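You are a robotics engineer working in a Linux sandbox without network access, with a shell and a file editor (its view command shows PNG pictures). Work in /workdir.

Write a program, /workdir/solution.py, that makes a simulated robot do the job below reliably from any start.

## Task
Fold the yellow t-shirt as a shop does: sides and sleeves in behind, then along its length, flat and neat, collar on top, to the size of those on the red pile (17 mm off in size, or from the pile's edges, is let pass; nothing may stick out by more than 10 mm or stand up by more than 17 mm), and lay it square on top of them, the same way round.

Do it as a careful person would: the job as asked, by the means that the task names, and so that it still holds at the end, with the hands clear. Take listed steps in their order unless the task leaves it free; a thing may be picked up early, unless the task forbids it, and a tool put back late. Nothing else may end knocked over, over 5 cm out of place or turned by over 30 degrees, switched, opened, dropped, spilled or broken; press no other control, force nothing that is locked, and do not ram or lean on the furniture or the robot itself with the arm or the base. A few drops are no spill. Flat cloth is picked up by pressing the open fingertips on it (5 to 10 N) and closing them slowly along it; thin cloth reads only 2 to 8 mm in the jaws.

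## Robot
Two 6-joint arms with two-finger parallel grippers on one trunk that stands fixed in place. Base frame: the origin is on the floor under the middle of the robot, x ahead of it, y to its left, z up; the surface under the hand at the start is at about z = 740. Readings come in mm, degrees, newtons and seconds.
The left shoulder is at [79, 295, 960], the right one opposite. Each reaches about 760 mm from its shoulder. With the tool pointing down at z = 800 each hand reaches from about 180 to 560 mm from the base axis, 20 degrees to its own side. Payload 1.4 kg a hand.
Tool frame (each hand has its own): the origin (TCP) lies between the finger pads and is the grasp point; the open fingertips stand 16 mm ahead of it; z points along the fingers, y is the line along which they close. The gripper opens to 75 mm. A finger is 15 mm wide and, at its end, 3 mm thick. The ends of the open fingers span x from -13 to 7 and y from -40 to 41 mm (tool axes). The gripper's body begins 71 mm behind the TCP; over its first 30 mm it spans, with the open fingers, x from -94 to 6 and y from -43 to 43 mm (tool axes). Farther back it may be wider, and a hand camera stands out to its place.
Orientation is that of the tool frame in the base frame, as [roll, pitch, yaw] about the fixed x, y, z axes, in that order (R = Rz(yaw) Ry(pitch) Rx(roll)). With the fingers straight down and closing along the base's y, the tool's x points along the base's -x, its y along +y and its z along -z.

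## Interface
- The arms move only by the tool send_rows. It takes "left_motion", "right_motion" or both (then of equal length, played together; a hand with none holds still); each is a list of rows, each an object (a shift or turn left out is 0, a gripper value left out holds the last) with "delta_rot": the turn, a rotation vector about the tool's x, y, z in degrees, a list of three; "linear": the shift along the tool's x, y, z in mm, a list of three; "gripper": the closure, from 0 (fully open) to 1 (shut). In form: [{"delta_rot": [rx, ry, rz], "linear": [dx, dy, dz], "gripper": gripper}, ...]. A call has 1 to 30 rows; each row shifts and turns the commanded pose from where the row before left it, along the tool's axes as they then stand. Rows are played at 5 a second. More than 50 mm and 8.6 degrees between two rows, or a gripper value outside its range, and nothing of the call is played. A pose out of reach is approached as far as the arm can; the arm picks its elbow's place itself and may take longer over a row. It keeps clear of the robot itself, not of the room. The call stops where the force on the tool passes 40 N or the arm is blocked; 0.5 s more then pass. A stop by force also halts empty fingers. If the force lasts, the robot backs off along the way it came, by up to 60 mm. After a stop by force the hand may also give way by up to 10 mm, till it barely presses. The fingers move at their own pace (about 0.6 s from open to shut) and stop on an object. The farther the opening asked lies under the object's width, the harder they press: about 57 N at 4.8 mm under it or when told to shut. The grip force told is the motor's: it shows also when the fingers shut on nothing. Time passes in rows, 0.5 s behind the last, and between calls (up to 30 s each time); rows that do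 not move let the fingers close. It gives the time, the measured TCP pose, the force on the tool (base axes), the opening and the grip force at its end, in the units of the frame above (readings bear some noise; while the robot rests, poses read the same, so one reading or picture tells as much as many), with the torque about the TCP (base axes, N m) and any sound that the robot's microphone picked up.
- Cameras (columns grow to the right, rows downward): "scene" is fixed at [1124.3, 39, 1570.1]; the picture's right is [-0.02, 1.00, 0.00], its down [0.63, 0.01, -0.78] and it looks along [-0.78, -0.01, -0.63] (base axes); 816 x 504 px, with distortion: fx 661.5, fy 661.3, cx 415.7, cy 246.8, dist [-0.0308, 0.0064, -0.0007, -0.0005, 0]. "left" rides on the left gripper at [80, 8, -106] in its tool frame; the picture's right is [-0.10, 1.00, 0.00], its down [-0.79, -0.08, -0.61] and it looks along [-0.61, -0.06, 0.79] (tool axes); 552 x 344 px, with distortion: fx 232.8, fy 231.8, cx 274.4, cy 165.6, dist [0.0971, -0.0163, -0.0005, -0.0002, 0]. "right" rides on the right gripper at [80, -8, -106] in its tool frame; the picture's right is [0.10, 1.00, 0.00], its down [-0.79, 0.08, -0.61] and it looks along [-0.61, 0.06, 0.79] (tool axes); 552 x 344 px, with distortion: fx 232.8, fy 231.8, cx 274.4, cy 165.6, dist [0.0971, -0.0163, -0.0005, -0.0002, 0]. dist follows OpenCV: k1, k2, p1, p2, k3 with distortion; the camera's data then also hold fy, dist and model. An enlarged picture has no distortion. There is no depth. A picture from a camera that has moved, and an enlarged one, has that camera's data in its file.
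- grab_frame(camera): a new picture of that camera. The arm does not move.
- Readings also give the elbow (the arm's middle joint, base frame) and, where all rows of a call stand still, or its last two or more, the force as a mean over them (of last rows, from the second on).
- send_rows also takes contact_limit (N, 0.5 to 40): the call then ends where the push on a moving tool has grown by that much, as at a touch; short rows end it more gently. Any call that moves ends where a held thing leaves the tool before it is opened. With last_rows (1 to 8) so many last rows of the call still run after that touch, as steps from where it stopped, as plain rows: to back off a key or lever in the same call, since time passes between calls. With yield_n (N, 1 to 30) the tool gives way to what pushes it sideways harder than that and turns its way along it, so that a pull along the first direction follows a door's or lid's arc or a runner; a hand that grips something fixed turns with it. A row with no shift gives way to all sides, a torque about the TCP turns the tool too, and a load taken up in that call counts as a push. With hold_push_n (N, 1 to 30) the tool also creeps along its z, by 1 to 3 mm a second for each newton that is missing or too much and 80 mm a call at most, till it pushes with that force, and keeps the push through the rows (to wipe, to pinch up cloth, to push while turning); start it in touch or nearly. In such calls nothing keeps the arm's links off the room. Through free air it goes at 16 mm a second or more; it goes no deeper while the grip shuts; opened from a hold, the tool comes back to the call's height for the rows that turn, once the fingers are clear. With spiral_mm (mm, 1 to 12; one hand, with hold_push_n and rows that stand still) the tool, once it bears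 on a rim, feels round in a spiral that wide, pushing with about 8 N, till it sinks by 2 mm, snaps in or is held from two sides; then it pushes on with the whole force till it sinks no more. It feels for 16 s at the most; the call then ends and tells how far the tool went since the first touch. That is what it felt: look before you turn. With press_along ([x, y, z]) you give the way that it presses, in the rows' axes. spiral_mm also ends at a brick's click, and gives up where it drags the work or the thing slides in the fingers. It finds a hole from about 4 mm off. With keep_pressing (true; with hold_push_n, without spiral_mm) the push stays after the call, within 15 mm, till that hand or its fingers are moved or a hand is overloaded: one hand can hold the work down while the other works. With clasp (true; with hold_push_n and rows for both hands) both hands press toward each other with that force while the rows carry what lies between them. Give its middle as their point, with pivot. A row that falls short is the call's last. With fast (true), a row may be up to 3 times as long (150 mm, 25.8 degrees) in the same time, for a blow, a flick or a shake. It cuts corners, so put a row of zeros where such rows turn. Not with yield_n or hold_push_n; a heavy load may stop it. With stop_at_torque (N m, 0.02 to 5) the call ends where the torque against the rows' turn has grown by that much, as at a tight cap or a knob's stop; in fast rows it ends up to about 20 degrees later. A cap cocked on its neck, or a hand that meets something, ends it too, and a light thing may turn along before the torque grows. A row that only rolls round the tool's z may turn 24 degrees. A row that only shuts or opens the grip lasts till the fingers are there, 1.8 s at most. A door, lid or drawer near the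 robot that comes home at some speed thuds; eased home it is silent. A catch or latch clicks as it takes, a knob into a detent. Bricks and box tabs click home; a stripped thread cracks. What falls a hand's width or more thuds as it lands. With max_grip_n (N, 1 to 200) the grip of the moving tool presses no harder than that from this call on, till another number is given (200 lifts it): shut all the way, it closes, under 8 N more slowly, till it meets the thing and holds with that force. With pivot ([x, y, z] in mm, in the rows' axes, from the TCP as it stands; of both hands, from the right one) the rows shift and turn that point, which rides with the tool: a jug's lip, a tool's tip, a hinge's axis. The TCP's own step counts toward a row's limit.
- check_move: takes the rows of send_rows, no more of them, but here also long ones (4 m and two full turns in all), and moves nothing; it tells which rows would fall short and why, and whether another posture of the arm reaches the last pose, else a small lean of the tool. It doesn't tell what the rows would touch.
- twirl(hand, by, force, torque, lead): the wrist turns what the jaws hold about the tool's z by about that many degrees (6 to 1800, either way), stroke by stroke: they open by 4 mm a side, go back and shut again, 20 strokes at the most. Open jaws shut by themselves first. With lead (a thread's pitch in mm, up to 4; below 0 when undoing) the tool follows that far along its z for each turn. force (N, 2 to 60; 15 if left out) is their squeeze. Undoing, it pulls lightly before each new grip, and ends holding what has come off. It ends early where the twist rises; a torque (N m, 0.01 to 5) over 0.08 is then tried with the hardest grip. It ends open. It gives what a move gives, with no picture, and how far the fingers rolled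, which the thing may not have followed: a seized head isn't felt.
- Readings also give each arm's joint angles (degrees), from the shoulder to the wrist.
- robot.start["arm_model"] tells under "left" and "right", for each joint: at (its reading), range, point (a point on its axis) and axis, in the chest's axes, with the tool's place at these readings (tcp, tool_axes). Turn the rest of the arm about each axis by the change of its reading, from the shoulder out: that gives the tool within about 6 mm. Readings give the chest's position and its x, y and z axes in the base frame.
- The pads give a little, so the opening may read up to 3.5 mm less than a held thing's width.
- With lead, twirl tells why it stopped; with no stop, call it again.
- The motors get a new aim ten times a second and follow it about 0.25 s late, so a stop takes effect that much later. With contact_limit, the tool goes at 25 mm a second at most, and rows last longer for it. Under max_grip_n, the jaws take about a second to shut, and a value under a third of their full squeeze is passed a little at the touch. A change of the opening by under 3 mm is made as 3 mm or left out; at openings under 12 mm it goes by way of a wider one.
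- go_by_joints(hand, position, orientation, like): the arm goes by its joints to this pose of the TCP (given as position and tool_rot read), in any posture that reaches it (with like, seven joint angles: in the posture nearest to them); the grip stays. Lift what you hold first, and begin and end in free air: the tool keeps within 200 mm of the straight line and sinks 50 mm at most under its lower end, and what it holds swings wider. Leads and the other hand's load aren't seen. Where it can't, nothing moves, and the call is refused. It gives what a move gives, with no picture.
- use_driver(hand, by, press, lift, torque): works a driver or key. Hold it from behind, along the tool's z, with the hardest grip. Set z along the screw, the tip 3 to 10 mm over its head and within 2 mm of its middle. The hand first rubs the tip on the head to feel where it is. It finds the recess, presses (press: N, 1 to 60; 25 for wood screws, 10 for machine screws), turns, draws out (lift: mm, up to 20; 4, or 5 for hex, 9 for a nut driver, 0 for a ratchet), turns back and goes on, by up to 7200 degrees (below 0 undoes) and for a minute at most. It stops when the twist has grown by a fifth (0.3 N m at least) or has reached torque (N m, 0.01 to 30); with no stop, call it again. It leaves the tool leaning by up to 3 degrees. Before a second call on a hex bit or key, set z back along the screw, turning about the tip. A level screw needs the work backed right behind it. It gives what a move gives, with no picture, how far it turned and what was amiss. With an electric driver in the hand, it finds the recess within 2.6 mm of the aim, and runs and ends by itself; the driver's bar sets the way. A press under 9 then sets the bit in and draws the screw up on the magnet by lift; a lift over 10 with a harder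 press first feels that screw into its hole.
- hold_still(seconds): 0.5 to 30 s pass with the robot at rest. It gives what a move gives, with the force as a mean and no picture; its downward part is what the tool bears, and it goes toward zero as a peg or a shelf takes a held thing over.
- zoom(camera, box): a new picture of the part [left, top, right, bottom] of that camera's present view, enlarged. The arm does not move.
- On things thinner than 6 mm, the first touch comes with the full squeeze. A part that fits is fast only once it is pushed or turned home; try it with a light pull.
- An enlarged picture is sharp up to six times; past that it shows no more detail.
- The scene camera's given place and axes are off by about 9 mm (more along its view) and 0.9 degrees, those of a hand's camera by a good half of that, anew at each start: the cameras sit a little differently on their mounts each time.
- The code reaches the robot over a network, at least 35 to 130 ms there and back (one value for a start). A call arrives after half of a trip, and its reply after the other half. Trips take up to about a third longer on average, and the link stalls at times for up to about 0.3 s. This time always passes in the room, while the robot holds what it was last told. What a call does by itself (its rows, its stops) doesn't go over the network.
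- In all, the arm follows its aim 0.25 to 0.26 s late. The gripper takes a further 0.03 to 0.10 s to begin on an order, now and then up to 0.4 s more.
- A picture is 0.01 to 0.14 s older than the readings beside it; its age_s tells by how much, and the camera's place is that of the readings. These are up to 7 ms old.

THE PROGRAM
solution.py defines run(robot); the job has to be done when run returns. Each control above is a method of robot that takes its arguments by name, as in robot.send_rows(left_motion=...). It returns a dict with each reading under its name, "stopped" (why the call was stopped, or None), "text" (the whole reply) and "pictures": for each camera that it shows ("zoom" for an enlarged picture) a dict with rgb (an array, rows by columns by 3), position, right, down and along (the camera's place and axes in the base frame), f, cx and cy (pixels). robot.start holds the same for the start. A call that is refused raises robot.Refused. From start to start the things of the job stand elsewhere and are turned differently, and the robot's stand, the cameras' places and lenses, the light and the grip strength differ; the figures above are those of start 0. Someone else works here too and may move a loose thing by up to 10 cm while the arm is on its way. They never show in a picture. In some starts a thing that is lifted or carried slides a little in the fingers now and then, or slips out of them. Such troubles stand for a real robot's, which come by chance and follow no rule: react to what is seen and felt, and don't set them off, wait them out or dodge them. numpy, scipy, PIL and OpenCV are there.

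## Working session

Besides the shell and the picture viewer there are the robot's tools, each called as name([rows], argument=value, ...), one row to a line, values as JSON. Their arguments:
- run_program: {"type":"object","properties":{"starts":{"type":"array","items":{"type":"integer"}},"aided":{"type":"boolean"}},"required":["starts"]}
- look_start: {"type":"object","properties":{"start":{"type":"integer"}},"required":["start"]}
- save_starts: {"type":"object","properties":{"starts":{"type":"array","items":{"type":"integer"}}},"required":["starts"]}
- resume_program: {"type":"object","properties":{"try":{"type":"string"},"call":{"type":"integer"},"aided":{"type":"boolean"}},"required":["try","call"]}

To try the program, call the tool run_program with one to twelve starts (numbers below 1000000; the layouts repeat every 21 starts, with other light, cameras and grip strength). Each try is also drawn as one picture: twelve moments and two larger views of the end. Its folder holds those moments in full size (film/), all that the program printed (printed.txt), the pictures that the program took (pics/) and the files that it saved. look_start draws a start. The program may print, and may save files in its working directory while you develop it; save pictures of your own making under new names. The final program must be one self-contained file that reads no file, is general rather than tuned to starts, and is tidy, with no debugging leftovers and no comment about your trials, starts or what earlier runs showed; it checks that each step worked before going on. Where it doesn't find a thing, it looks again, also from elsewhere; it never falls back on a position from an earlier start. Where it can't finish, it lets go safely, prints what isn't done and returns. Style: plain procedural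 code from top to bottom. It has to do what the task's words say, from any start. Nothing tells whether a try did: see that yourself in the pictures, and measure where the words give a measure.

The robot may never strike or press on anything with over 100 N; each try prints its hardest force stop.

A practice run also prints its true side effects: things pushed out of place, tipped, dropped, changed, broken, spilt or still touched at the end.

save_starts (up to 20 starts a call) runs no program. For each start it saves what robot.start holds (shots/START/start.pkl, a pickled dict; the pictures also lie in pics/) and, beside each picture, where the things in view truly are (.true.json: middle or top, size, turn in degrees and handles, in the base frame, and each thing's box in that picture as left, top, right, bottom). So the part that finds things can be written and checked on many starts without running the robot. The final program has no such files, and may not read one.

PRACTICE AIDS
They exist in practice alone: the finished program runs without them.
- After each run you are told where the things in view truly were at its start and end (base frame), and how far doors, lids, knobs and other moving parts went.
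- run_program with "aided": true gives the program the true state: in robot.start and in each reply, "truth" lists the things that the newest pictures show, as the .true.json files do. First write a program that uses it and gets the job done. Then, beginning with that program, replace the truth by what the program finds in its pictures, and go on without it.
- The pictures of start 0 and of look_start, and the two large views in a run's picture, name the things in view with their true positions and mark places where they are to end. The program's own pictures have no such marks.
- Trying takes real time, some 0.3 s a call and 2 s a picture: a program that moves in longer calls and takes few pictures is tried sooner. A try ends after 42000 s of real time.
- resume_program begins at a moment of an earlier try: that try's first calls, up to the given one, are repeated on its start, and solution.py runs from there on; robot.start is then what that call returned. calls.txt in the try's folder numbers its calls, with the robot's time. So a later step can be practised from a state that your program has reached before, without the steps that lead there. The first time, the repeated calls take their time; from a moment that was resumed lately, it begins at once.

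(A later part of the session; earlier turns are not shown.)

```bash
cd /workdir/dev; cat parts/p2_sight.py
```

```text
# ---------------------------------------------------------------- cameras

TABLE_TINT = np.array([0.175, 0.125])                    # log green over red, and over blue
# What the open and the shut gripper hide in the left hand's picture; the right hand's is its mirror image.
GRIPPER_OUTLINE = np.array([[205, 128], [228, 135], [228, 272], [268, 272], [272, 240], [328, 240], [316, 135],
                            [340, 118], [385, 175], [455, 225], [508, 288], [462, 344], [120, 344], [58, 280],
                            [110, 220], [170, 178]])
SHUT_OUTLINE = np.array([[255, 122], [294, 122], [355, 205], [415, 255], [450, 344], [99, 344], [134, 255], [190, 205]])
FINGERTIPS = np.array([[1.5, -39.5, 0], [1.5, 39.5, 0]])  # from the tip, with the gripper open
# Expected errors of an arm, in the order of arm_model, and their spread.
ARM_ERRORS = np.r_[np.zeros(6), 0, 0.05, 0.05, 0.3, 0.2, 0.2, 0, 0.1, 0.1, 0.1, 0.1, 0.15, np.zeros(9), 0, -0.9]
ARM_SPREAD = np.r_[[0.35] * 3, 2.5, 2, 2.5, 1e-3, 0.03, 0.04, 0.12, 0.15, 0.1, 1e-3, [0.05] * 5, [4] * 3, [0.35] * 3,
                   [20] * 3, 0.25, 0.3]
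MID_POSTURE = np.array([0.0, 30, 105, 45, 90, 0])        # here the readings place the tip best
SCENE_SPREAD = np.r_[[7.0] * 3, [0.7] * 3]


def gripper_mask(hand, shut=False):
    x, y = (SHUT_OUTLINE if shut else GRIPPER_OUTLINE).T
    return cv2.fillPoly(np.zeros((344, 552), np.uint8), [np.c_[x if hand == "left" else 549 - x, y]], 1) > 0


def tints(rgb):
    level = np.log(cv2.GaussianBlur(rgb.astype(np.float32), (0, 0), 0.7) + 4)
    return level[..., 1] - level[..., 0], level[..., 1] - level[..., 2], np.exp(level[..., 1])


def colour_cast(rgb):
    """A camera's cast, judged by the green of the table."""
    over_red, over_blue, light = tints(rgb)
    table = (over_red + over_blue > 0.2) & (over_red > 0.06) & (over_blue > 0) & (light > 70)
    if table.sum() < 500:
        return np.zeros(2)
    return np.array([np.median(over_red[table]), np.median(over_blue[table])]) - TABLE_TINT


def colour_masks(rgb, cast):
    """Three layers: where a picture shows the table, the yellow shirt and the red shirts."""
    over_red, over_blue, light = tints(rgb)
    over_red, over_blue = over_red - cast[0], over_blue - cast[1]
    table = (over_red + over_blue > 0.16) & (over_red > -0.01) & (over_blue > 0.02) & (over_blue < 0.33) & (light > 45)
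    yellow = (over_blue >= 0.33) & (over_red > -0.08 - 0.3 * over_blue) & (over_red < 0.1)
    red = (over_red < -0.25) & (over_blue < 0.12)
    return np.dstack([table, yellow, red]).astype(np.uint8) * 255


def rays(lens, pixels):
    """Directions, in the camera's axes, in which these pixels look."""
    matrix = np.array([[lens["f"], 0, lens["cx"]], [0, lens.get("fy", lens["f"]), lens["cy"]], [0, 0, 1]])
    flat = cv2.undistortPoints(np.asarray(pixels, float).reshape(-1, 1, 2), matrix,
                               np.asarray(lens.get("dist", np.zeros(5)), float))
    return unit(at_height(flat[:, 0], 1.0))


def pixels_of(lens, points):
    """Where points, given in the camera's axes, show in its picture."""
    x, y = (np.clip(points[..., i] / np.maximum(points[..., 2], 1e-3), -3, 3) for i in (0, 1))
    k1, k2, p1, p2 = (float(k) for k in lens.get("dist", np.zeros(5))[:4])
    r2 = np.minimum(x * x + y * y, 3)
    bulge = 1 + k1 * r2 + k2 * r2 * r2
    return np.stack([lens["cx"] + lens["f"] * (x * bulge + 2 * p1 * x * y + p2 * (r2 + 2 * x * x)),
                     lens["cy"] + lens.get("fy", lens["f"]) * (y * bulge + p1 * (r2 + 2 * y * y) + 2 * p2 * x * y)], -1)


def on_level(place, directions, z):
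    return (place + directions * (z - place[2]) / np.minimum(directions[..., 2:], -1e-3))[..., :2]


def told_pose(picture):
    axes = np.c_[picture["right"], picture["down"], picture["along"]]
    return np.array(picture["position"], float), Rotation.from_matrix(axes).as_matrix()


def table_rim(lens, table, hidden):
    """Short stretches of the table's rim in a picture, each as the rays to its two ends."""
    _, labels, stats, _ = cv2.connectedComponentsWithStats(cv2.morphologyEx(table, cv2.MORPH_OPEN, disk(2)))
    table = ((stats[:, 4] > 1500)[labels] & (labels > 0)).astype(np.uint8)
    contours = [c[:, 0] for c in cv2.findContours(table, cv2.RETR_EXTERNAL, cv2.CHAIN_APPROX_NONE)[0]]
    if not contours:
        return np.zeros((0, 2, 3))
    usable = np.pad(~hidden[4:-4, 4:-4], 4)
    ends = [rays(lens, ndimage.gaussian_filter1d(c.astype(float), 2, axis=0, mode="wrap")[::12]) for c in contours]
    flat = [(e[:, :2] / e[:, 2:] * lens["f"]).astype(np.float32) for e in ends]
    hull = cv2.convexHull(np.vstack(flat))
    stretches = []
    for contour, end, points in zip(contours, ends, flat):
        good = usable[contour[::12, 1], contour[::12, 0]] & [cv2.pointPolygonTest(hull, p.tolist(), True) < 4 for p in points]
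        stretches.append(np.stack([end[:-1], end[1:]], 1)[good[:-1] & good[1:]])
    return np.vstack(stretches)


def fingertip_pixels(bot, hand):
    """Where the open fingertips show: the tops of what stays dark in all of a hand's pictures. NaN if unclear."""
    place, axes = bot.mounts[hand]
    found = np.full((2, 2), np.nan)
    for finger, (x, y) in enumerate(pixels_of(bot.lenses[hand], (FINGERTIPS - place) @ axes).astype(int)):
        light = np.percentile([view.rgb[y - 24:y + 24, x - 28:x + 28, 1] for view in bot.views if view.camera == hand], 75, 0)
        labels, _ = ndimage.label(light < (np.median(light[:8]) + np.percentile(light[-8:], 15)) / 2)
        rows, columns = np.nonzero((labels > 0) & (labels == labels[-1, light[-1].argmin()]))
        if len(rows) > 20 and rows[0] > 0:
            found[finger] = x - 28 + columns[:5].mean(), y - 24.5 + rows[:5].mean()
    return found


def whole_view(bot, camera, picture):
    """A camera's whole picture, with its colours sorted and the marks in it that serve to calibrate."""
    lens = {key: picture[key] for key in ("f", "fy", "cx", "cy", "dist") if key in picture}
    view = SimpleNamespace(camera=camera, lens=lens, rgb=picture["rgb"], told=told_pose(picture), nudge=np.zeros(3),
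                           masks=colour_masks(picture["rgb"], bot.casts[camera]))
    hidden = np.zeros(view.rgb.shape[:2], bool)
    if camera in HANDS:
        hidden = gripper_mask(camera, bot.reply[camera + "_gripper_width"] < 25)
        view.q = read_joints(bot.reply, camera)
        view.torques = weight_torques(AS_TOLD[camera], view.q)
    view.rim = table_rim(view.lens, view.masks[..., 0].copy(), hidden)
    view.masks[hidden] = 0
    return view


def snap(bot, camera):
    return whole_view(bot, camera, bot.robot.grab_frame(camera=camera)["pictures"][camera])


def camera_pose(bot, view, arm=None):
    """The true place and axes of the camera that took a view."""
    if view.camera not in HANDS:
        return view.told[0] + bot.scene_errors[:3], view.told[1] @ twist(bot.scene_errors[3:] + view.nudge)
    arm = arm or bot.arms[view.camera]
    tip, tool = tip_pose(arm, view.q + joint_error(arm, view.torques))
    place, axes = bot.mounts[view.camera]
    return tip + tool @ (place + arm.camera_shift), tool @ axes @ twist(arm.camera_turn + view.nudge)


# ---------------------------------------------------------------- calibration on the table's rim

# Postures, the same for both arms, that work every joint while the cameras see the table.
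SURVEY = np.array([[-45.0, -5, 135, 10, 120, -105], [-25, 30, 40, 55, 65, -105], [15, 35, 60, 75, 65, -90],
                   [25, 10, 35, 80, 85, -80], [0, 30, 75, 50, 60, -60], [-50, 25, 95, 80, 45, -30],
                   [35, -15, 75, 75, 65, -35], [20, 0, 90, 70, 55, 5], [30, -15, 105, 80, 100, 40],
                   [10, 50, 40, 60, 110, 70]])[::-1]


def rim_on_table(bot, view):
    """Middles and outward bearings of a view's stretches of rim."""
    place, axes = camera_pose(bot, view)
    ends = on_level(place, view.rim @ axes.T, bot.table_z)
    return ends.mean(1), bearing(ends[:, 1] - ends[:, 0]) - 90


def rim_sides(bot, view):
    return np.round((rim_on_table(bot, view)[1] - bot.table[0]) / 90).astype(int) % 4


def guess_table(bot):
    """The table as its turn and the distances of its four edges from the origin."""
    middles, outward = (np.concatenate(x) for x in zip(*(rim_on_table(bot, view) for view in bot.views)))
    middles, outward = middles[length(middles) < 1600], outward[length(middles) < 1600]
    if len(middles) < 40:
        raise GiveUp("the table's edges were not found")
    angle = max(range(-45, 45), key=lambda a: np.exp(-(wrap(outward - a, 90) / 5) ** 2).sum())
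    reaches = []
    for side in angle + 90 * np.arange(4):
        along = np.abs(wrap(outward - side)) < 15
        reaches.append(np.median(middles[along] @ heading(side)) if along.sum() > 5 else 3000.0)
    bot.table = np.array([angle] + reaches)


def rim_misfit(place, axes, rim, sides, table, table_z):
    """By what angle, in radians, rays to the rim from cameras at these places miss the table's edges."""
    outward = table[0] + 90 * sides
    normals = unit(np.cross(at_height(heading(outward) * table[1 + sides, None], table_z) - place, at_height(heading(outward + 90), 0)))
    return ((axes @ rim[..., None])[..., 0] * normals).sum(1)


def calibrate(bot, tolerances):
    """Fit the errors of both arms and all cameras, and the table's place, to the rim and fingertips seen so far."""
    spread = np.r_[ARM_SPREAD, ARM_SPREAD, SCENE_SPREAD, 20, [300] * 4, 1.5]
    expected = np.r_[ARM_ERRORS, ARM_ERRORS, np.zeros(6), bot.table, TABLE_HEIGHT]
    owned = {"left": np.arange(29), "right": np.arange(29, 58), "scene": np.arange(58, 64)}
    x = np.r_[bot.errors, bot.table, bot.table_z]

    def misfit(x, camera):
        views = [view for view in bot.views if view.camera == camera]
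        errors, firm = x[owned[camera]], []
        if camera in HANDS:
            arm, (place, axes) = arm_model(camera, errors), bot.mounts[camera]
            fingertips = pixels_of(bot.lenses[camera], (FINGERTIPS - place - arm.camera_shift) @ axes @ twist(arm.camera_turn))
            off_reading = tip_pose(arm, as_true(arm, MID_POSTURE))[0] - tip_pose(AS_TOLD[camera], MID_POSTURE)[0]
            firm = np.r_[np.nan_to_num(fingertips - bot.fingertips[camera]).ravel(), off_reading / 3]
            places, turns = camera_pose(bot, SimpleNamespace(camera=camera, nudge=0, q=np.array([view.q for view in views]),
                                                             torques=np.array([view.torques for view in views])), arm)
        else:
            places, turns = (np.array([views[0].told[0] + errors[:3]]), np.array([views[0].told[1] @ twist(errors[3:])]))
        owner = np.repeat(np.arange(len(views)), [len(view.rim) for view in views])
        rim = np.vstack([view.rim[:, 0] for view in views])
        return np.r_[rim_misfit(places[owner], turns[owner], rim, sides[camera], x[64:69], x[69]) * views[0].lens["f"], firm]

    for tolerance in tolerances:
        sides = {camera: np.concatenate([rim_sides(bot, view) for view in bot.views if view.camera == camera]) for camera in owned}
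        normal, gradient = np.eye(len(x)), (x - expected) / spread
        for camera, own in owned.items():
            now = misfit(x, camera)
            slopes = np.zeros((len(now), len(x)))
            for column in np.r_[own, 64:70]:
                slopes[:, column] = (misfit(x + 1e-4 * spread * (np.arange(len(x)) == column), camera) - now) / 1e-4
            weights = 0.5 / tolerance ** 2 / (1 + (now / tolerance) ** 2) ** 2
            weights[len(sides[camera]):] = 1 / (1 + (now[len(sides[camera]):] / 15) ** 2)
            normal += slopes.T * weights @ slopes
            gradient += slopes.T * weights @ now
        x = x - spread * np.linalg.solve(normal, gradient)
        set_errors(bot, x[:64])
        bot.table, bot.table_z = x[64:69], x[69]


def set_errors(bot, errors):
    bot.errors, bot.scene_errors = errors, errors[58:]
    bot.arms = {"left": arm_model("left", errors[:29]), "right": arm_model("right", errors[29:58])}


def settle_view(bot, view):
    """Take out what play in the joints has left of a single view's error."""
    sides = rim_sides(bot, view)

    def misfit(nudge):
        view.nudge = nudge
        return np.r_[rim_misfit(*camera_pose(bot, view), view.rim[:, 0], sides, bot.table, bot.table_z) * view.lens["f"], nudge / 0.2]

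    view.nudge = least_squares(misfit, np.zeros(3), loss="cauchy", f_scale=1.5, max_nfev=12).x


def table_room(bot, points):
    """How far points lie inside the table's rim."""
    return (bot.table[1:] - points @ heading(bot.table[0] + 90 * np.arange(4)).T).min(-1)


def wake(robot):
    """All that the program knows about the robot, set up from the start's readings."""
    start = robot.start
    bot = SimpleNamespace(robot=robot, reply=start, aim={hand: read_joints(start, hand) for hand in HANDS}, aim_lost=set(),
                          table=None, table_z=TABLE_HEIGHT, pile=None, mounts={}, lenses={}, fingertips={},
                          casts={camera: colour_cast(picture["rgb"]) for camera, picture in start["pictures"].items()})
    set_errors(bot, np.r_[ARM_ERRORS, ARM_ERRORS, np.zeros(6)])
    for hand in HANDS:
        tip, tool = tip_pose(AS_TOLD[hand], bot.aim[hand])
        place, axes = told_pose(start["pictures"][hand])
        bot.mounts[hand] = tool.T @ (place - tip), tool.T @ axes
        bot.lenses[hand] = start["pictures"][hand]
    bot.views = [whole_view(bot, camera, picture) for camera, picture in start["pictures"].items()]
    bot.lookouts = {hand: lookouts(hand) for hand in HANDS}
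    return bot


def survey(bot):
    for posture in SURVEY:
        travel(bot, {hand: posture for hand in HANDS}, FULL_OPENING)
        bot.views += [snap(bot, hand) for hand in HANDS]
    bot.fingertips = {hand: fingertip_pixels(bot, hand) for hand in HANDS}
    guess_table(bot)
    calibrate(bot, (20, 12, 7, 4, 2, 1.2, 1))


# ---------------------------------------------------------------- the table seen from above

CELL = 2.0
MAP_ORIGIN = np.array([-200.0, -900.0])
MAP_SHAPE = (600, 900)


def map_points(cells):
    return MAP_ORIGIN + CELL * np.asarray(cells, float)


def map_value(layer, points):
    return ndimage.map_coordinates(layer, np.moveaxis((points - MAP_ORIGIN) / CELL, -1, 0), order=1, output=float, mode="nearest")


def lookouts(hand):
    """Postures from which a hand can look, high above the table and on its own side of the robot."""
    q = np.random.default_rng(0).uniform([-75, -30, 30, 30, 35, -110], [45, 60, 130, 82, 145, 110], (12000, 6))
    balls = arm_balls(AS_TOLD[hand], q)
    tip, tool = tip_pose(AS_TOLD[hand], q)
    return q[(room_around(balls, 930) > 10) & (tip[:, 2] > 930) & ((SIDE[hand] * balls[..., 1] - BALL_RADII).min(1) > 20)
             & (SIDE[hand] * tip[:, 1] > 60) & (balls[:, 5:, 0].min(1) > 90) & (tool[:, 2, 2] < -0.6)][:2500]


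def in_sight(place, points):
    """Whether points can be seen from a place: neither at a grazing angle nor behind the robot's platform."""
    sight = points - place
    seen = -sight[..., 2] > 0.42 * length(sight)
    for z in np.linspace(*PLATFORM[:, 2], 3):
        crossing = place[..., :2] + sight[..., :2] * (z - place[..., 2:]) / sight[..., 2:]
        seen &= ((crossing < PLATFORM[0, :2] - 6) | (crossing > PLATFORM[1, :2] + 6)).any(-1)
    return seen


def sight_quality(bot, hand, postures, points):
    """How well a hand's camera sees each point from each posture: 0 for not at all, 1 for straight from above."""
    tip, tool = tip_pose(bot.arms[hand], postures)
    place = tip + tool @ bot.mounts[hand][0]
    sight = points - place[:, None]
    clear = np.pad(~ndimage.binary_dilation(gripper_mask(hand), iterations=5)[10:-10, 10:-10], 10)
    x, y = np.moveaxis(np.clip(pixels_of(bot.lenses[hand], sight @ (tool @ bot.mounts[hand][1])), 0, [551, 343]).astype(int), -1, 0)
    seen = clear[y, x] & in_sight(place[:, None], points)
    return seen * (0.3 + 0.7 * (sight[..., 2] / length(sight)) ** 2)


def look_at(bot, points, views, hands=HANDS):
    """New views of places on the table, from the postures that add most to the given views.

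    Gives none where these already show the places about as well as they can be seen.
    """
    points = at_height(points[np.linspace(0, len(points) - 1, 120).astype(int)], bot.table_z)
    quality = {hand: sight_quality(bot, hand, bot.lookouts[hand], points) for hand in hands}
    covered = {hand: np.zeros(len(points)) for hand in HANDS}
    for view in views:
        if view.camera in HANDS:
            seen = sight_quality(bot, view.camera, as_true(bot.arms[view.camera], view.q)[None], points)[0]
            covered[view.camera] = np.maximum(covered[view.camera], seen)
    best = np.max([quality[hand].max(0) for hand in hands], 0)
    if len(views) > 3 and (np.maximum(*covered.values()) < 0.78 * best).sum() < 2:
        return []
    goals = {}
    for hand in sorted(hands, key=lambda h: -quality[h].sum(1).max()):
        gain = (np.maximum(quality[hand] - np.maximum(*covered.values()), 0) ** 1.5
                + 0.1 * np.maximum(quality[hand] - covered[hand], 0) + 0.02 * quality[hand]).sum(1)
        goals[hand] = bot.lookouts[hand][gain.argmax()]
        covered[hand] = np.maximum(covered[hand], quality[hand][gain.argmax()])
    travel(bot, goals, FULL_OPENING)
    if hands == HANDS:
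        regain_aim(bot)
    new = [snap(bot, hand) for hand in hands]
    if len(bot.views) < 50 and hands == HANDS:
        bot.views += new
        calibrate(bot, (1,))
    for view in new:
        settle_view(bot, view)
    return new


def seen_at(bot, view, layer, points):
    """What a layer of a view shows at a grid of points in space; 0 outside the picture."""
    place, axes = camera_pose(bot, view)
    pixels = pixels_of(view.lens, (points - place.astype(np.float32)) @ axes.astype(np.float32))
    return cv2.remap(layer, pixels.astype(np.float32), None, cv2.INTER_LINEAR)


def colour_map(bot, views, colour, z):
    """The largest patch at height z that some view shows in a colour (1 yellow, 2 red) and none shows as bare.

    The far scene camera counts only where the hands' cameras show nothing.
    """
    points = at_height(map_points(np.moveaxis(np.indices(MAP_SHAPE), 0, -1)), z).astype(np.float32)
    near, far = np.zeros((2,) + MAP_SHAPE + (3,), bool)
    for view in views:
        shows = seen_at(bot, view, view.masks, points) > [230, 127, 127]
        shows &= in_sight(camera_pose(bot, view)[0].astype(np.float32), points)[..., None]
        (near if view.camera in HANDS else far)[shows] = True
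    shown = np.where(cv2.morphologyEx(near.any(-1).astype(np.uint8), cv2.MORPH_CLOSE, disk(12))[..., None], near, far)
    bare = shown[..., 0] | (shown[..., 2] if colour == 1 and z > bot.pile.top else False)
    patch = shown[..., colour] & ~bare & (table_room(bot, points[..., :2]) > (12 if colour == 2 else -8))
    patch = cv2.morphologyEx(patch.astype(np.uint8), cv2.MORPH_CLOSE, disk(1))
    labels, count = ndimage.label(cv2.morphologyEx(patch, cv2.MORPH_OPEN, disk(1)))
    largest = 1 + np.argmax(np.bincount(labels.ravel(), minlength=2)[1:])
    return ndimage.binary_fill_holes(labels == largest)


def outline_of(patch):
    """The rim of a patch as points 4 mm apart, counter-clockwise."""
    contour = max(cv2.findContours(patch.astype(np.uint8), cv2.RETR_EXTERNAL, cv2.CHAIN_APPROX_NONE)[0], key=len)
    ring = map_points(ndimage.gaussian_filter1d(contour[:, 0, ::-1].astype(float), 1.3, axis=0, mode="wrap"))
    along = np.r_[0, np.cumsum(length(np.diff(ring, axis=0)))]
    return np.stack([np.interp(np.arange(0, along[-1], 4.0), along, x) for x in ring.T], 1)


def shape_of(patch):
    """A patch with its outline, its cells and a map of the distance from it (below 0 inside)."""
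    inside, outside = (cv2.distanceTransform(x.astype(np.uint8), cv2.DIST_L2, 5) for x in (patch, ~patch))
    return SimpleNamespace(patch=patch, outline=outline_of(patch), points=map_points(np.argwhere(patch)),
                           distance=CELL * np.where(patch, 0.5 - inside, outside - 0.5))


def find_patch(bot, colour, z, near, name):
    """Look for a coloured thing round the points `near`, or all over the table; look again till it is seen whole."""
    everywhere = np.mgrid[100:800:35, -750:750:35].reshape(2, -1).T.astype(float)
    everywhere = everywhere[table_room(bot, everywhere) > 0]
    views, shape = [], None
    for _ in range(6):
        new = look_at(bot, everywhere if near is None else near, views)
        if not new:
            break
        views += new if views else [snap(bot, "scene")] + new
        patch = colour_map(bot, views, colour, z)
        shape = shape_of(patch) if patch.sum() * CELL ** 2 > 8000 else None
        near = None if shape is None else map_points(np.argwhere(np.abs(shape.distance - 10) < 15))
    if shape is None:
        raise GiveUp(f"the {name} was not found")
    shape.views = views
    return shape
```

```bash
cd /workdir/dev; cat parts/p2z_shape.py
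```

```text
# ---------------------------------------------------------------- the shirt's shape

PILE_HEIGHT = 42.0
# One half of the flat shirt's outline in its own frame: x toward the collar, from the collar's top.
SHIRT_LENGTH, HALF_WIDTH = 430.0, 155.0
HALF_SHIRT = np.array([[-16.0, 0], [-12, 30], [0, 53], [-38, 134], [-72, 190], [-109, 243], [-189, 201], [-173, 157],
                       [-SHIRT_LENGTH, HALF_WIDTH], [-SHIRT_LENGTH, 0]])
CUFF, HEM_CORNER = HALF_SHIRT[5:7].mean(0), HALF_SHIRT[8]
SHIRT_CORNERS = np.vstack([HALF_SHIRT, HALF_SHIRT[-2::-1] * [1, -1]])
SHIRT_RIM = np.vstack([between(a, b, length(b - a) / 7) for a, b in zip(SHIRT_CORNERS, SHIRT_CORNERS[1:])])
RIM_X, RIM_Y = SHIRT_RIM.T
LYING_RIM = np.vstack([mirrored(point) for point in (*HALF_SHIRT[[2, 3, 5, 8]], (-230, 205), (-330, HALF_WIDTH), (-SHIRT_LENGTH, 50))])
TOP_RIM = RIM_X > -200
YOKE_RIM = RIM_X > -50
HEM_RIM = RIM_X < -270
BODY_RIM = (RIM_X < -235) | (RIM_X > -22)
CUFF_RIM = (SHIRT_RIM @ [-0.47, 0.88] > 238) & TOP_RIM


def outward(outline, reach):
    """Bearings of a counter-clockwise outline's outer side."""
    return bearing(np.roll(outline, -reach, 0) - np.roll(outline, reach, 0)) - 90


def rim_gaps(shirt, pose):
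    """For each point of the flat shirt's rim: how far outside the cloth it lies, and how well on the outline (0 to 1)."""
    places = to_table(pose, SHIRT_RIM)
    nearest = cKDTree(shirt.outline).query(places)[1]
    skew = wrap(outward(shirt.outline, 3)[nearest] - outward(SHIRT_RIM, 2) - pose[2])
    gaps = map_value(shirt.distance, places)
    return gaps, np.exp(-(gaps / 9) ** 2 - (skew / 30) ** 2)


def settle_pose(shirt, pose, points):
    return least_squares(lambda p: map_value(shirt.distance, to_table(p, points)), pose, loss="cauchy", f_scale=4,
                         x_scale=[1, 1, 0.3], max_nfev=25).x


def match_rim(shirt, part, angles=np.arange(0, 360, 3.0)):
    """The pose in which a part of the flat shirt's rim lies best on the outline, and the share of it that does."""
    outline, bearings = shirt.outline[::2], outward(shirt.outline, 3)[::2]
    points, middle = SHIRT_RIM[part], SHIRT_RIM[part].mean(0)
    corner = outline.mean(0) - 600
    peaks = []
    for angle in angles:
        seen, model = np.nonzero(np.abs(wrap(bearings[:, None] - outward(SHIRT_RIM, 2)[part] - angle)) < 20)
        middles = outline[seen] - to_table(np.array([0, 0, angle]), points[model] - middle)
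        votes = np.bincount(np.clip((middles - corner) / 6, 0, 199).astype(int) @ [200, 1], minlength=40000)
        votes = cv2.GaussianBlur(votes.reshape(200, 200).astype(np.float32), (0, 0), 1.1)
        place = corner + 6 * (np.array(np.unravel_index(votes.argmax(), votes.shape)) + 0.5)
        peaks.append((votes.max(), moved(np.r_[place, angle], *-middle)))
    heights = np.array([height for height, _ in peaks])
    summits = np.flatnonzero(heights == ndimage.maximum_filter1d(heights, 7, mode="wrap"))
    poses = [settle_pose(shirt, peaks[i][1], points) for i in summits[np.argsort(-heights[summits])[:5]]]
    shares = [rim_gaps(shirt, pose)[1][part].mean() for pose in poses]
    return poses[np.argmax(shares)], max(shares)


def has_chest(shirt, pose):
    """Whether there is cloth where a shirt at this pose has its chest."""
    points = np.mgrid[-130:-45:10, -90:90:10].reshape(2, -1).T
    return (map_value(shirt.distance, to_table(pose, points)) < 0).mean() > 0.85


def find_neck(shirt):
    """The stretch of the outline that is most like a notch between two sloping shoulders: its misfit and the shirt's pose by it."""
    steps = np.arange(-28, 29)
    stretches = shirt.outline[(np.arange(len(shirt.outline))[:, None] + steps) % len(shirt.outline)]
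    found = []
    for half in range(10, 16):
        right, left = stretches[:, 28 - half], stretches[:, 28 + half]
        across, width = unit(left - right), length(left - right)[:, None] / 2
        x, y = (((stretches - (left + right)[:, None] / 2) * axis[:, None]).sum(-1) for axis in (across[:, ::-1] * [1, -1], across))
        shapes = np.stack([(np.abs(steps) < half) * (1 - (y / width) ** 2), (steps < -half) * (-y - width), (steps > half) * (y - width)], -1)
        sizes = np.clip(-(shapes * x[..., None]).sum(1) / ((shapes ** 2).sum(1) + 1e-9), [9, 0.3, 0.3], [24, 1, 1])
        misses = (x + (shapes * sizes[:, None]).sum(-1)) * np.where(np.abs(steps) <= half + 2, 1, 0.35)
        misfit = np.sqrt((misses ** 2).mean(1)) + np.abs(width[:, 0] - 50) / 25
        best = misfit.argmin()
        found.append((misfit[best], np.r_[(left[best] + right[best]) / 2, bearing(across[best]) - 90]))
    return min(found, key=lambda neck: neck[0])


def find_yoke(shirt, expected):
    """The shirt's pose by its neck and shoulders, or None; less is asked of them near a place where they are expected."""
    misfit, pose = find_neck(shirt)
    dev_say("neck? %.2f" % misfit, pose)  #DEV
    if misfit > (2.6 if expected is not None and length(pose[:2] - expected) < 90 else 1.65):
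        pose, share = max((match_rim(shirt, TOP_RIM & (side * RIM_Y > -90)) for side in (1, -1)), key=lambda match: match[1])
        dev_say("one side? %.2f" % share, pose)  #DEV
        if share < 0.66:
            return None
    return pose if has_chest(shirt, pose) else None


def find_hem(shirt):
    """The shirt's pose by its hem with both sides, or else with one; None if the outline shows neither."""
    pose, share = match_rim(shirt, HEM_RIM)
    dev_say("hem? %.2f" % share, pose)  #DEV
    if share > 0.7:
        return pose
    pose, share = max((match_rim(shirt, (RIM_X < -425) | ((RIM_X < -300) & (side * RIM_Y > 0))) for side in (1, -1)),
                      key=lambda match: match[1])
    dev_say("hem, one side? %.2f" % share, pose)  #DEV
    return pose if share > 0.83 else None


def hem_between(left, right):
    """The pose of a shirt with the corners of its hem at these places; None if they are too near or too far apart for that."""
    if 190 < length(right - left) < 340:
        return moved(np.r_[(left + right) / 2, bearing(right - left) + 90], SHIRT_LENGTH)


def trailing_hem(shirt, lay):
    """The pose of a shirt that was laid with its collar ahead, by the two corners that trailed; None if there are no such."""
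    (x, y), blunt = from_table(lay, shirt.outline).T, 100 * cloth_around(shirt, 40)
    corners = [np.argmin(x - 0.6 * side * y + blunt) for side in (1, -1)]
    return hem_between(*shirt.outline[corners]) if x[corners].max() < -200 else None


def cloth_around(shirt, radius):
    """For each point of the outline, the share of a disk round it that is cloth: a quarter at a square corner."""
    counts = cKDTree(shirt.points).query_ball_point(shirt.outline, radius, return_length=True)
    return counts * CELL ** 2 / (np.pi * radius ** 2)


def tip_near(shirt, place, reach):
    """The sharpest point of the outline near a place on it."""
    distance = length(shirt.outline - place)
    return shirt.outline[np.argmin(np.where(distance < reach, cloth_around(shirt, 40), 1) + 0.001 * distance)]


def grip_at_tip(shirt, tip):
    """Where to pinch a tip of the outline, and the bearing along which the jaws should close."""
    inward = unit(shirt.points[length(shirt.points - tip) < 40].mean(0) - tip)
    return tip + 18 * inward, bearing(inward)


def grips_near(shirt, pose, points, inset):
    """The points nearest to the given ones that lie so far inside the cloth, all in the frame of a pose."""
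    inside = from_table(pose, shirt.points[map_value(shirt.distance, shirt.points) < -inset])
    return inside[cKDTree(inside).query(points)[1]]


def measure_folded(shape, angle):
    """A folded shirt with its collar toward about this bearing: the pose of its middle, and its length and width."""
    pose, clear = np.r_[shape.points.mean(0), angle], off_platform(shape.outline) > 8
    for _ in range(4):
        x, y = from_table(pose, shape.outline).T
        facing = wrap(outward(shape.outline, 4) - pose[2])
        along = clear & (x > x.min() + 25) & (x < x.max() - 45)
        left, right = along & (np.abs(facing - 90) < 40), along & (np.abs(facing + 90) < 40)
        bottom = clear & (np.abs(facing) > 140) & (x < x.min() + 45)
        if min(left.sum(), right.sum(), bottom.sum()) < 5:
            raise Spoilt("the folded shirt has no clear edges")
        slopes = [np.polyfit(x[side], y[side], 1)[0] for side in (left, right)]
        low, high = np.array([np.median(x[bottom]), np.median(y[right])]), np.array([x.max(), np.median(y[left])])
        pose = moved(pose, *(low + high) / 2, np.degrees(np.arctan(np.mean(slopes))))
    return pose, high - low


def whole_thickness(bot, seen, colour, level):
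    """The shape of a folded shirt that lies on a level, with all that its views show at any height of it."""
    shape = shape_of(np.any([seen.patch] + [colour_map(bot, seen.views, colour, level + z) for z in (1, 23)], 0))
    shape.views = [view for view in seen.views if view.camera in HANDS]
    return shape


def seams_ahead(bot, pile, pose):
    """How much of dark seams, as at a neckline, the top of the pile shows in the front half of a pose."""
    grid = at_height(to_table(pose, np.moveaxis(np.mgrid[5:80, -65:66], 0, -1)), bot.table_z + PILE_HEIGHT).astype(np.float32)
    seams = [0.0]
    for view in pile.views:
        red = cv2.erode(seen_at(bot, view, view.masks, grid)[..., 2], disk(12)) > 127
        level = cv2.GaussianBlur(np.log(seen_at(bot, view, view.rgb, grid).sum(-1, dtype=np.float32) + 4), (0, 0), 2)
        seams += list(cv2.morphologyEx(level, cv2.MORPH_BLACKHAT, disk(10))[red])
    return np.mean(np.square(seams))


def find_pile(bot):
    """Find the top shirt of the red pile: its pose, with x toward its collar, and its size."""
    near = bot.pile and to_table(bot.pile.pose, corners_of(bot.pile.size + 40))
    pile = whole_thickness(bot, find_patch(bot, 2, bot.table_z + 33, near, "red pile"), 2, bot.table_z + PILE_HEIGHT / 2)
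    centre, size, angle = cv2.minAreaRect(pile.outline.astype(np.float32))
    angle = max(angle + 90 * (size[1] > size[0]) + np.array([0, 180]), key=lambda angle: seams_ahead(bot, pile, np.r_[centre, angle]))
    pose, size = measure_folded(pile, wrap(angle))
    sizes = (bot.pile.sizes if bot.pile else []) + [size]
    bot.pile = SimpleNamespace(pose=pose, sizes=sizes, size=np.median(sizes, 0), top=bot.table_z + PILE_HEIGHT)
    dev_pile(bot)  #DEV


def find_shirt(bot, near=None, height=3):
    shirt = find_patch(bot, 1, bot.table_z + height, near, "yellow shirt")
    dev_look(bot, shirt, height)  #DEV
    return shirt


def close_up(bot, grid):
    """The brightness of a grid of points in space, from an enlarged picture by the hand that sees them best."""
    samples = grid[::14, ::15].reshape(-1, 3)
    postures = {hand: np.vstack([joints_now(bot, hand), bot.lookouts[hand]]) for hand in HANDS}
    quality = {hand: sight_quality(bot, hand, postures[hand], samples).min(1) + 0.15 * (np.arange(len(postures[hand])) == 0)
               for hand in HANDS}
    hand = max(HANDS, key=lambda hand: quality[hand].max())
    if quality[hand].argmax() > 0:
        travel(bot, {hand: postures[hand][quality[hand].argmax()]})
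        regain_aim(bot)
    view = snap(bot, hand)
    settle_view(bot, view)
    place, axes = camera_pose(bot, view)
    pixels = pixels_of(view.lens, (samples - place) @ axes)
    box = np.clip(np.r_[pixels.min(0) - 4, pixels.max(0) + 4], [0, 0, 20, 20], [531, 323, 551, 343])
    picture = bot.robot.zoom(camera=hand, box=box.astype(int).tolist())["pictures"]["zoom"]
    pixels = pixels_of({key: picture[key] for key in ("f", "cx", "cy")}, (grid - place) @ axes @ view.told[1].T @ told_pose(picture)[1])
    light = cv2.GaussianBlur(picture["rgb"][..., :2].mean(-1, dtype=np.float32), (0, 0), 0.8)
    return cv2.remap(light, pixels.astype(np.float32), None, cv2.INTER_LINEAR, borderMode=cv2.BORDER_REPLICATE)


def shows_front(bot, shirt, pose, level, aside=15, faintest=0.042):
    """Whether the front of the shirt is on top: its deep neckline shows as two dark arcs well inside the outline, at most so far aside."""
    grid = to_table(pose, np.moveaxis(np.mgrid[25:-116:-1, -90:91], 0, -1))
    picture = close_up(bot, at_height(grid, level))
    light = np.log(cv2.GaussianBlur(picture, (0, 0), 0.8) + 4)
    seams = np.minimum(cv2.morphologyEx(light, cv2.MORPH_BLACKHAT, disk(4)), 0.15) * (map_value(shirt.distance, grid) < -19)
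    depth, bend, middle, y = np.meshgrid(np.arange(45, 90.0), np.arange(0.008, 0.02, 0.002), np.arange(-aside, aside + 1, 3), np.arange(-30, 31, 2))
    arcs = [ndimage.map_coordinates(seams, [25 + depth - inner - tighter * bend * y ** 2, 90 + middle + y], order=1).mean(-1)
            for inner, tighter in ((0, 1), (13, 1.25))]
    dev_face(bot, pose, picture, np.minimum(*arcs).max())  #DEV
    return np.minimum(*arcs).max() > faintest
```

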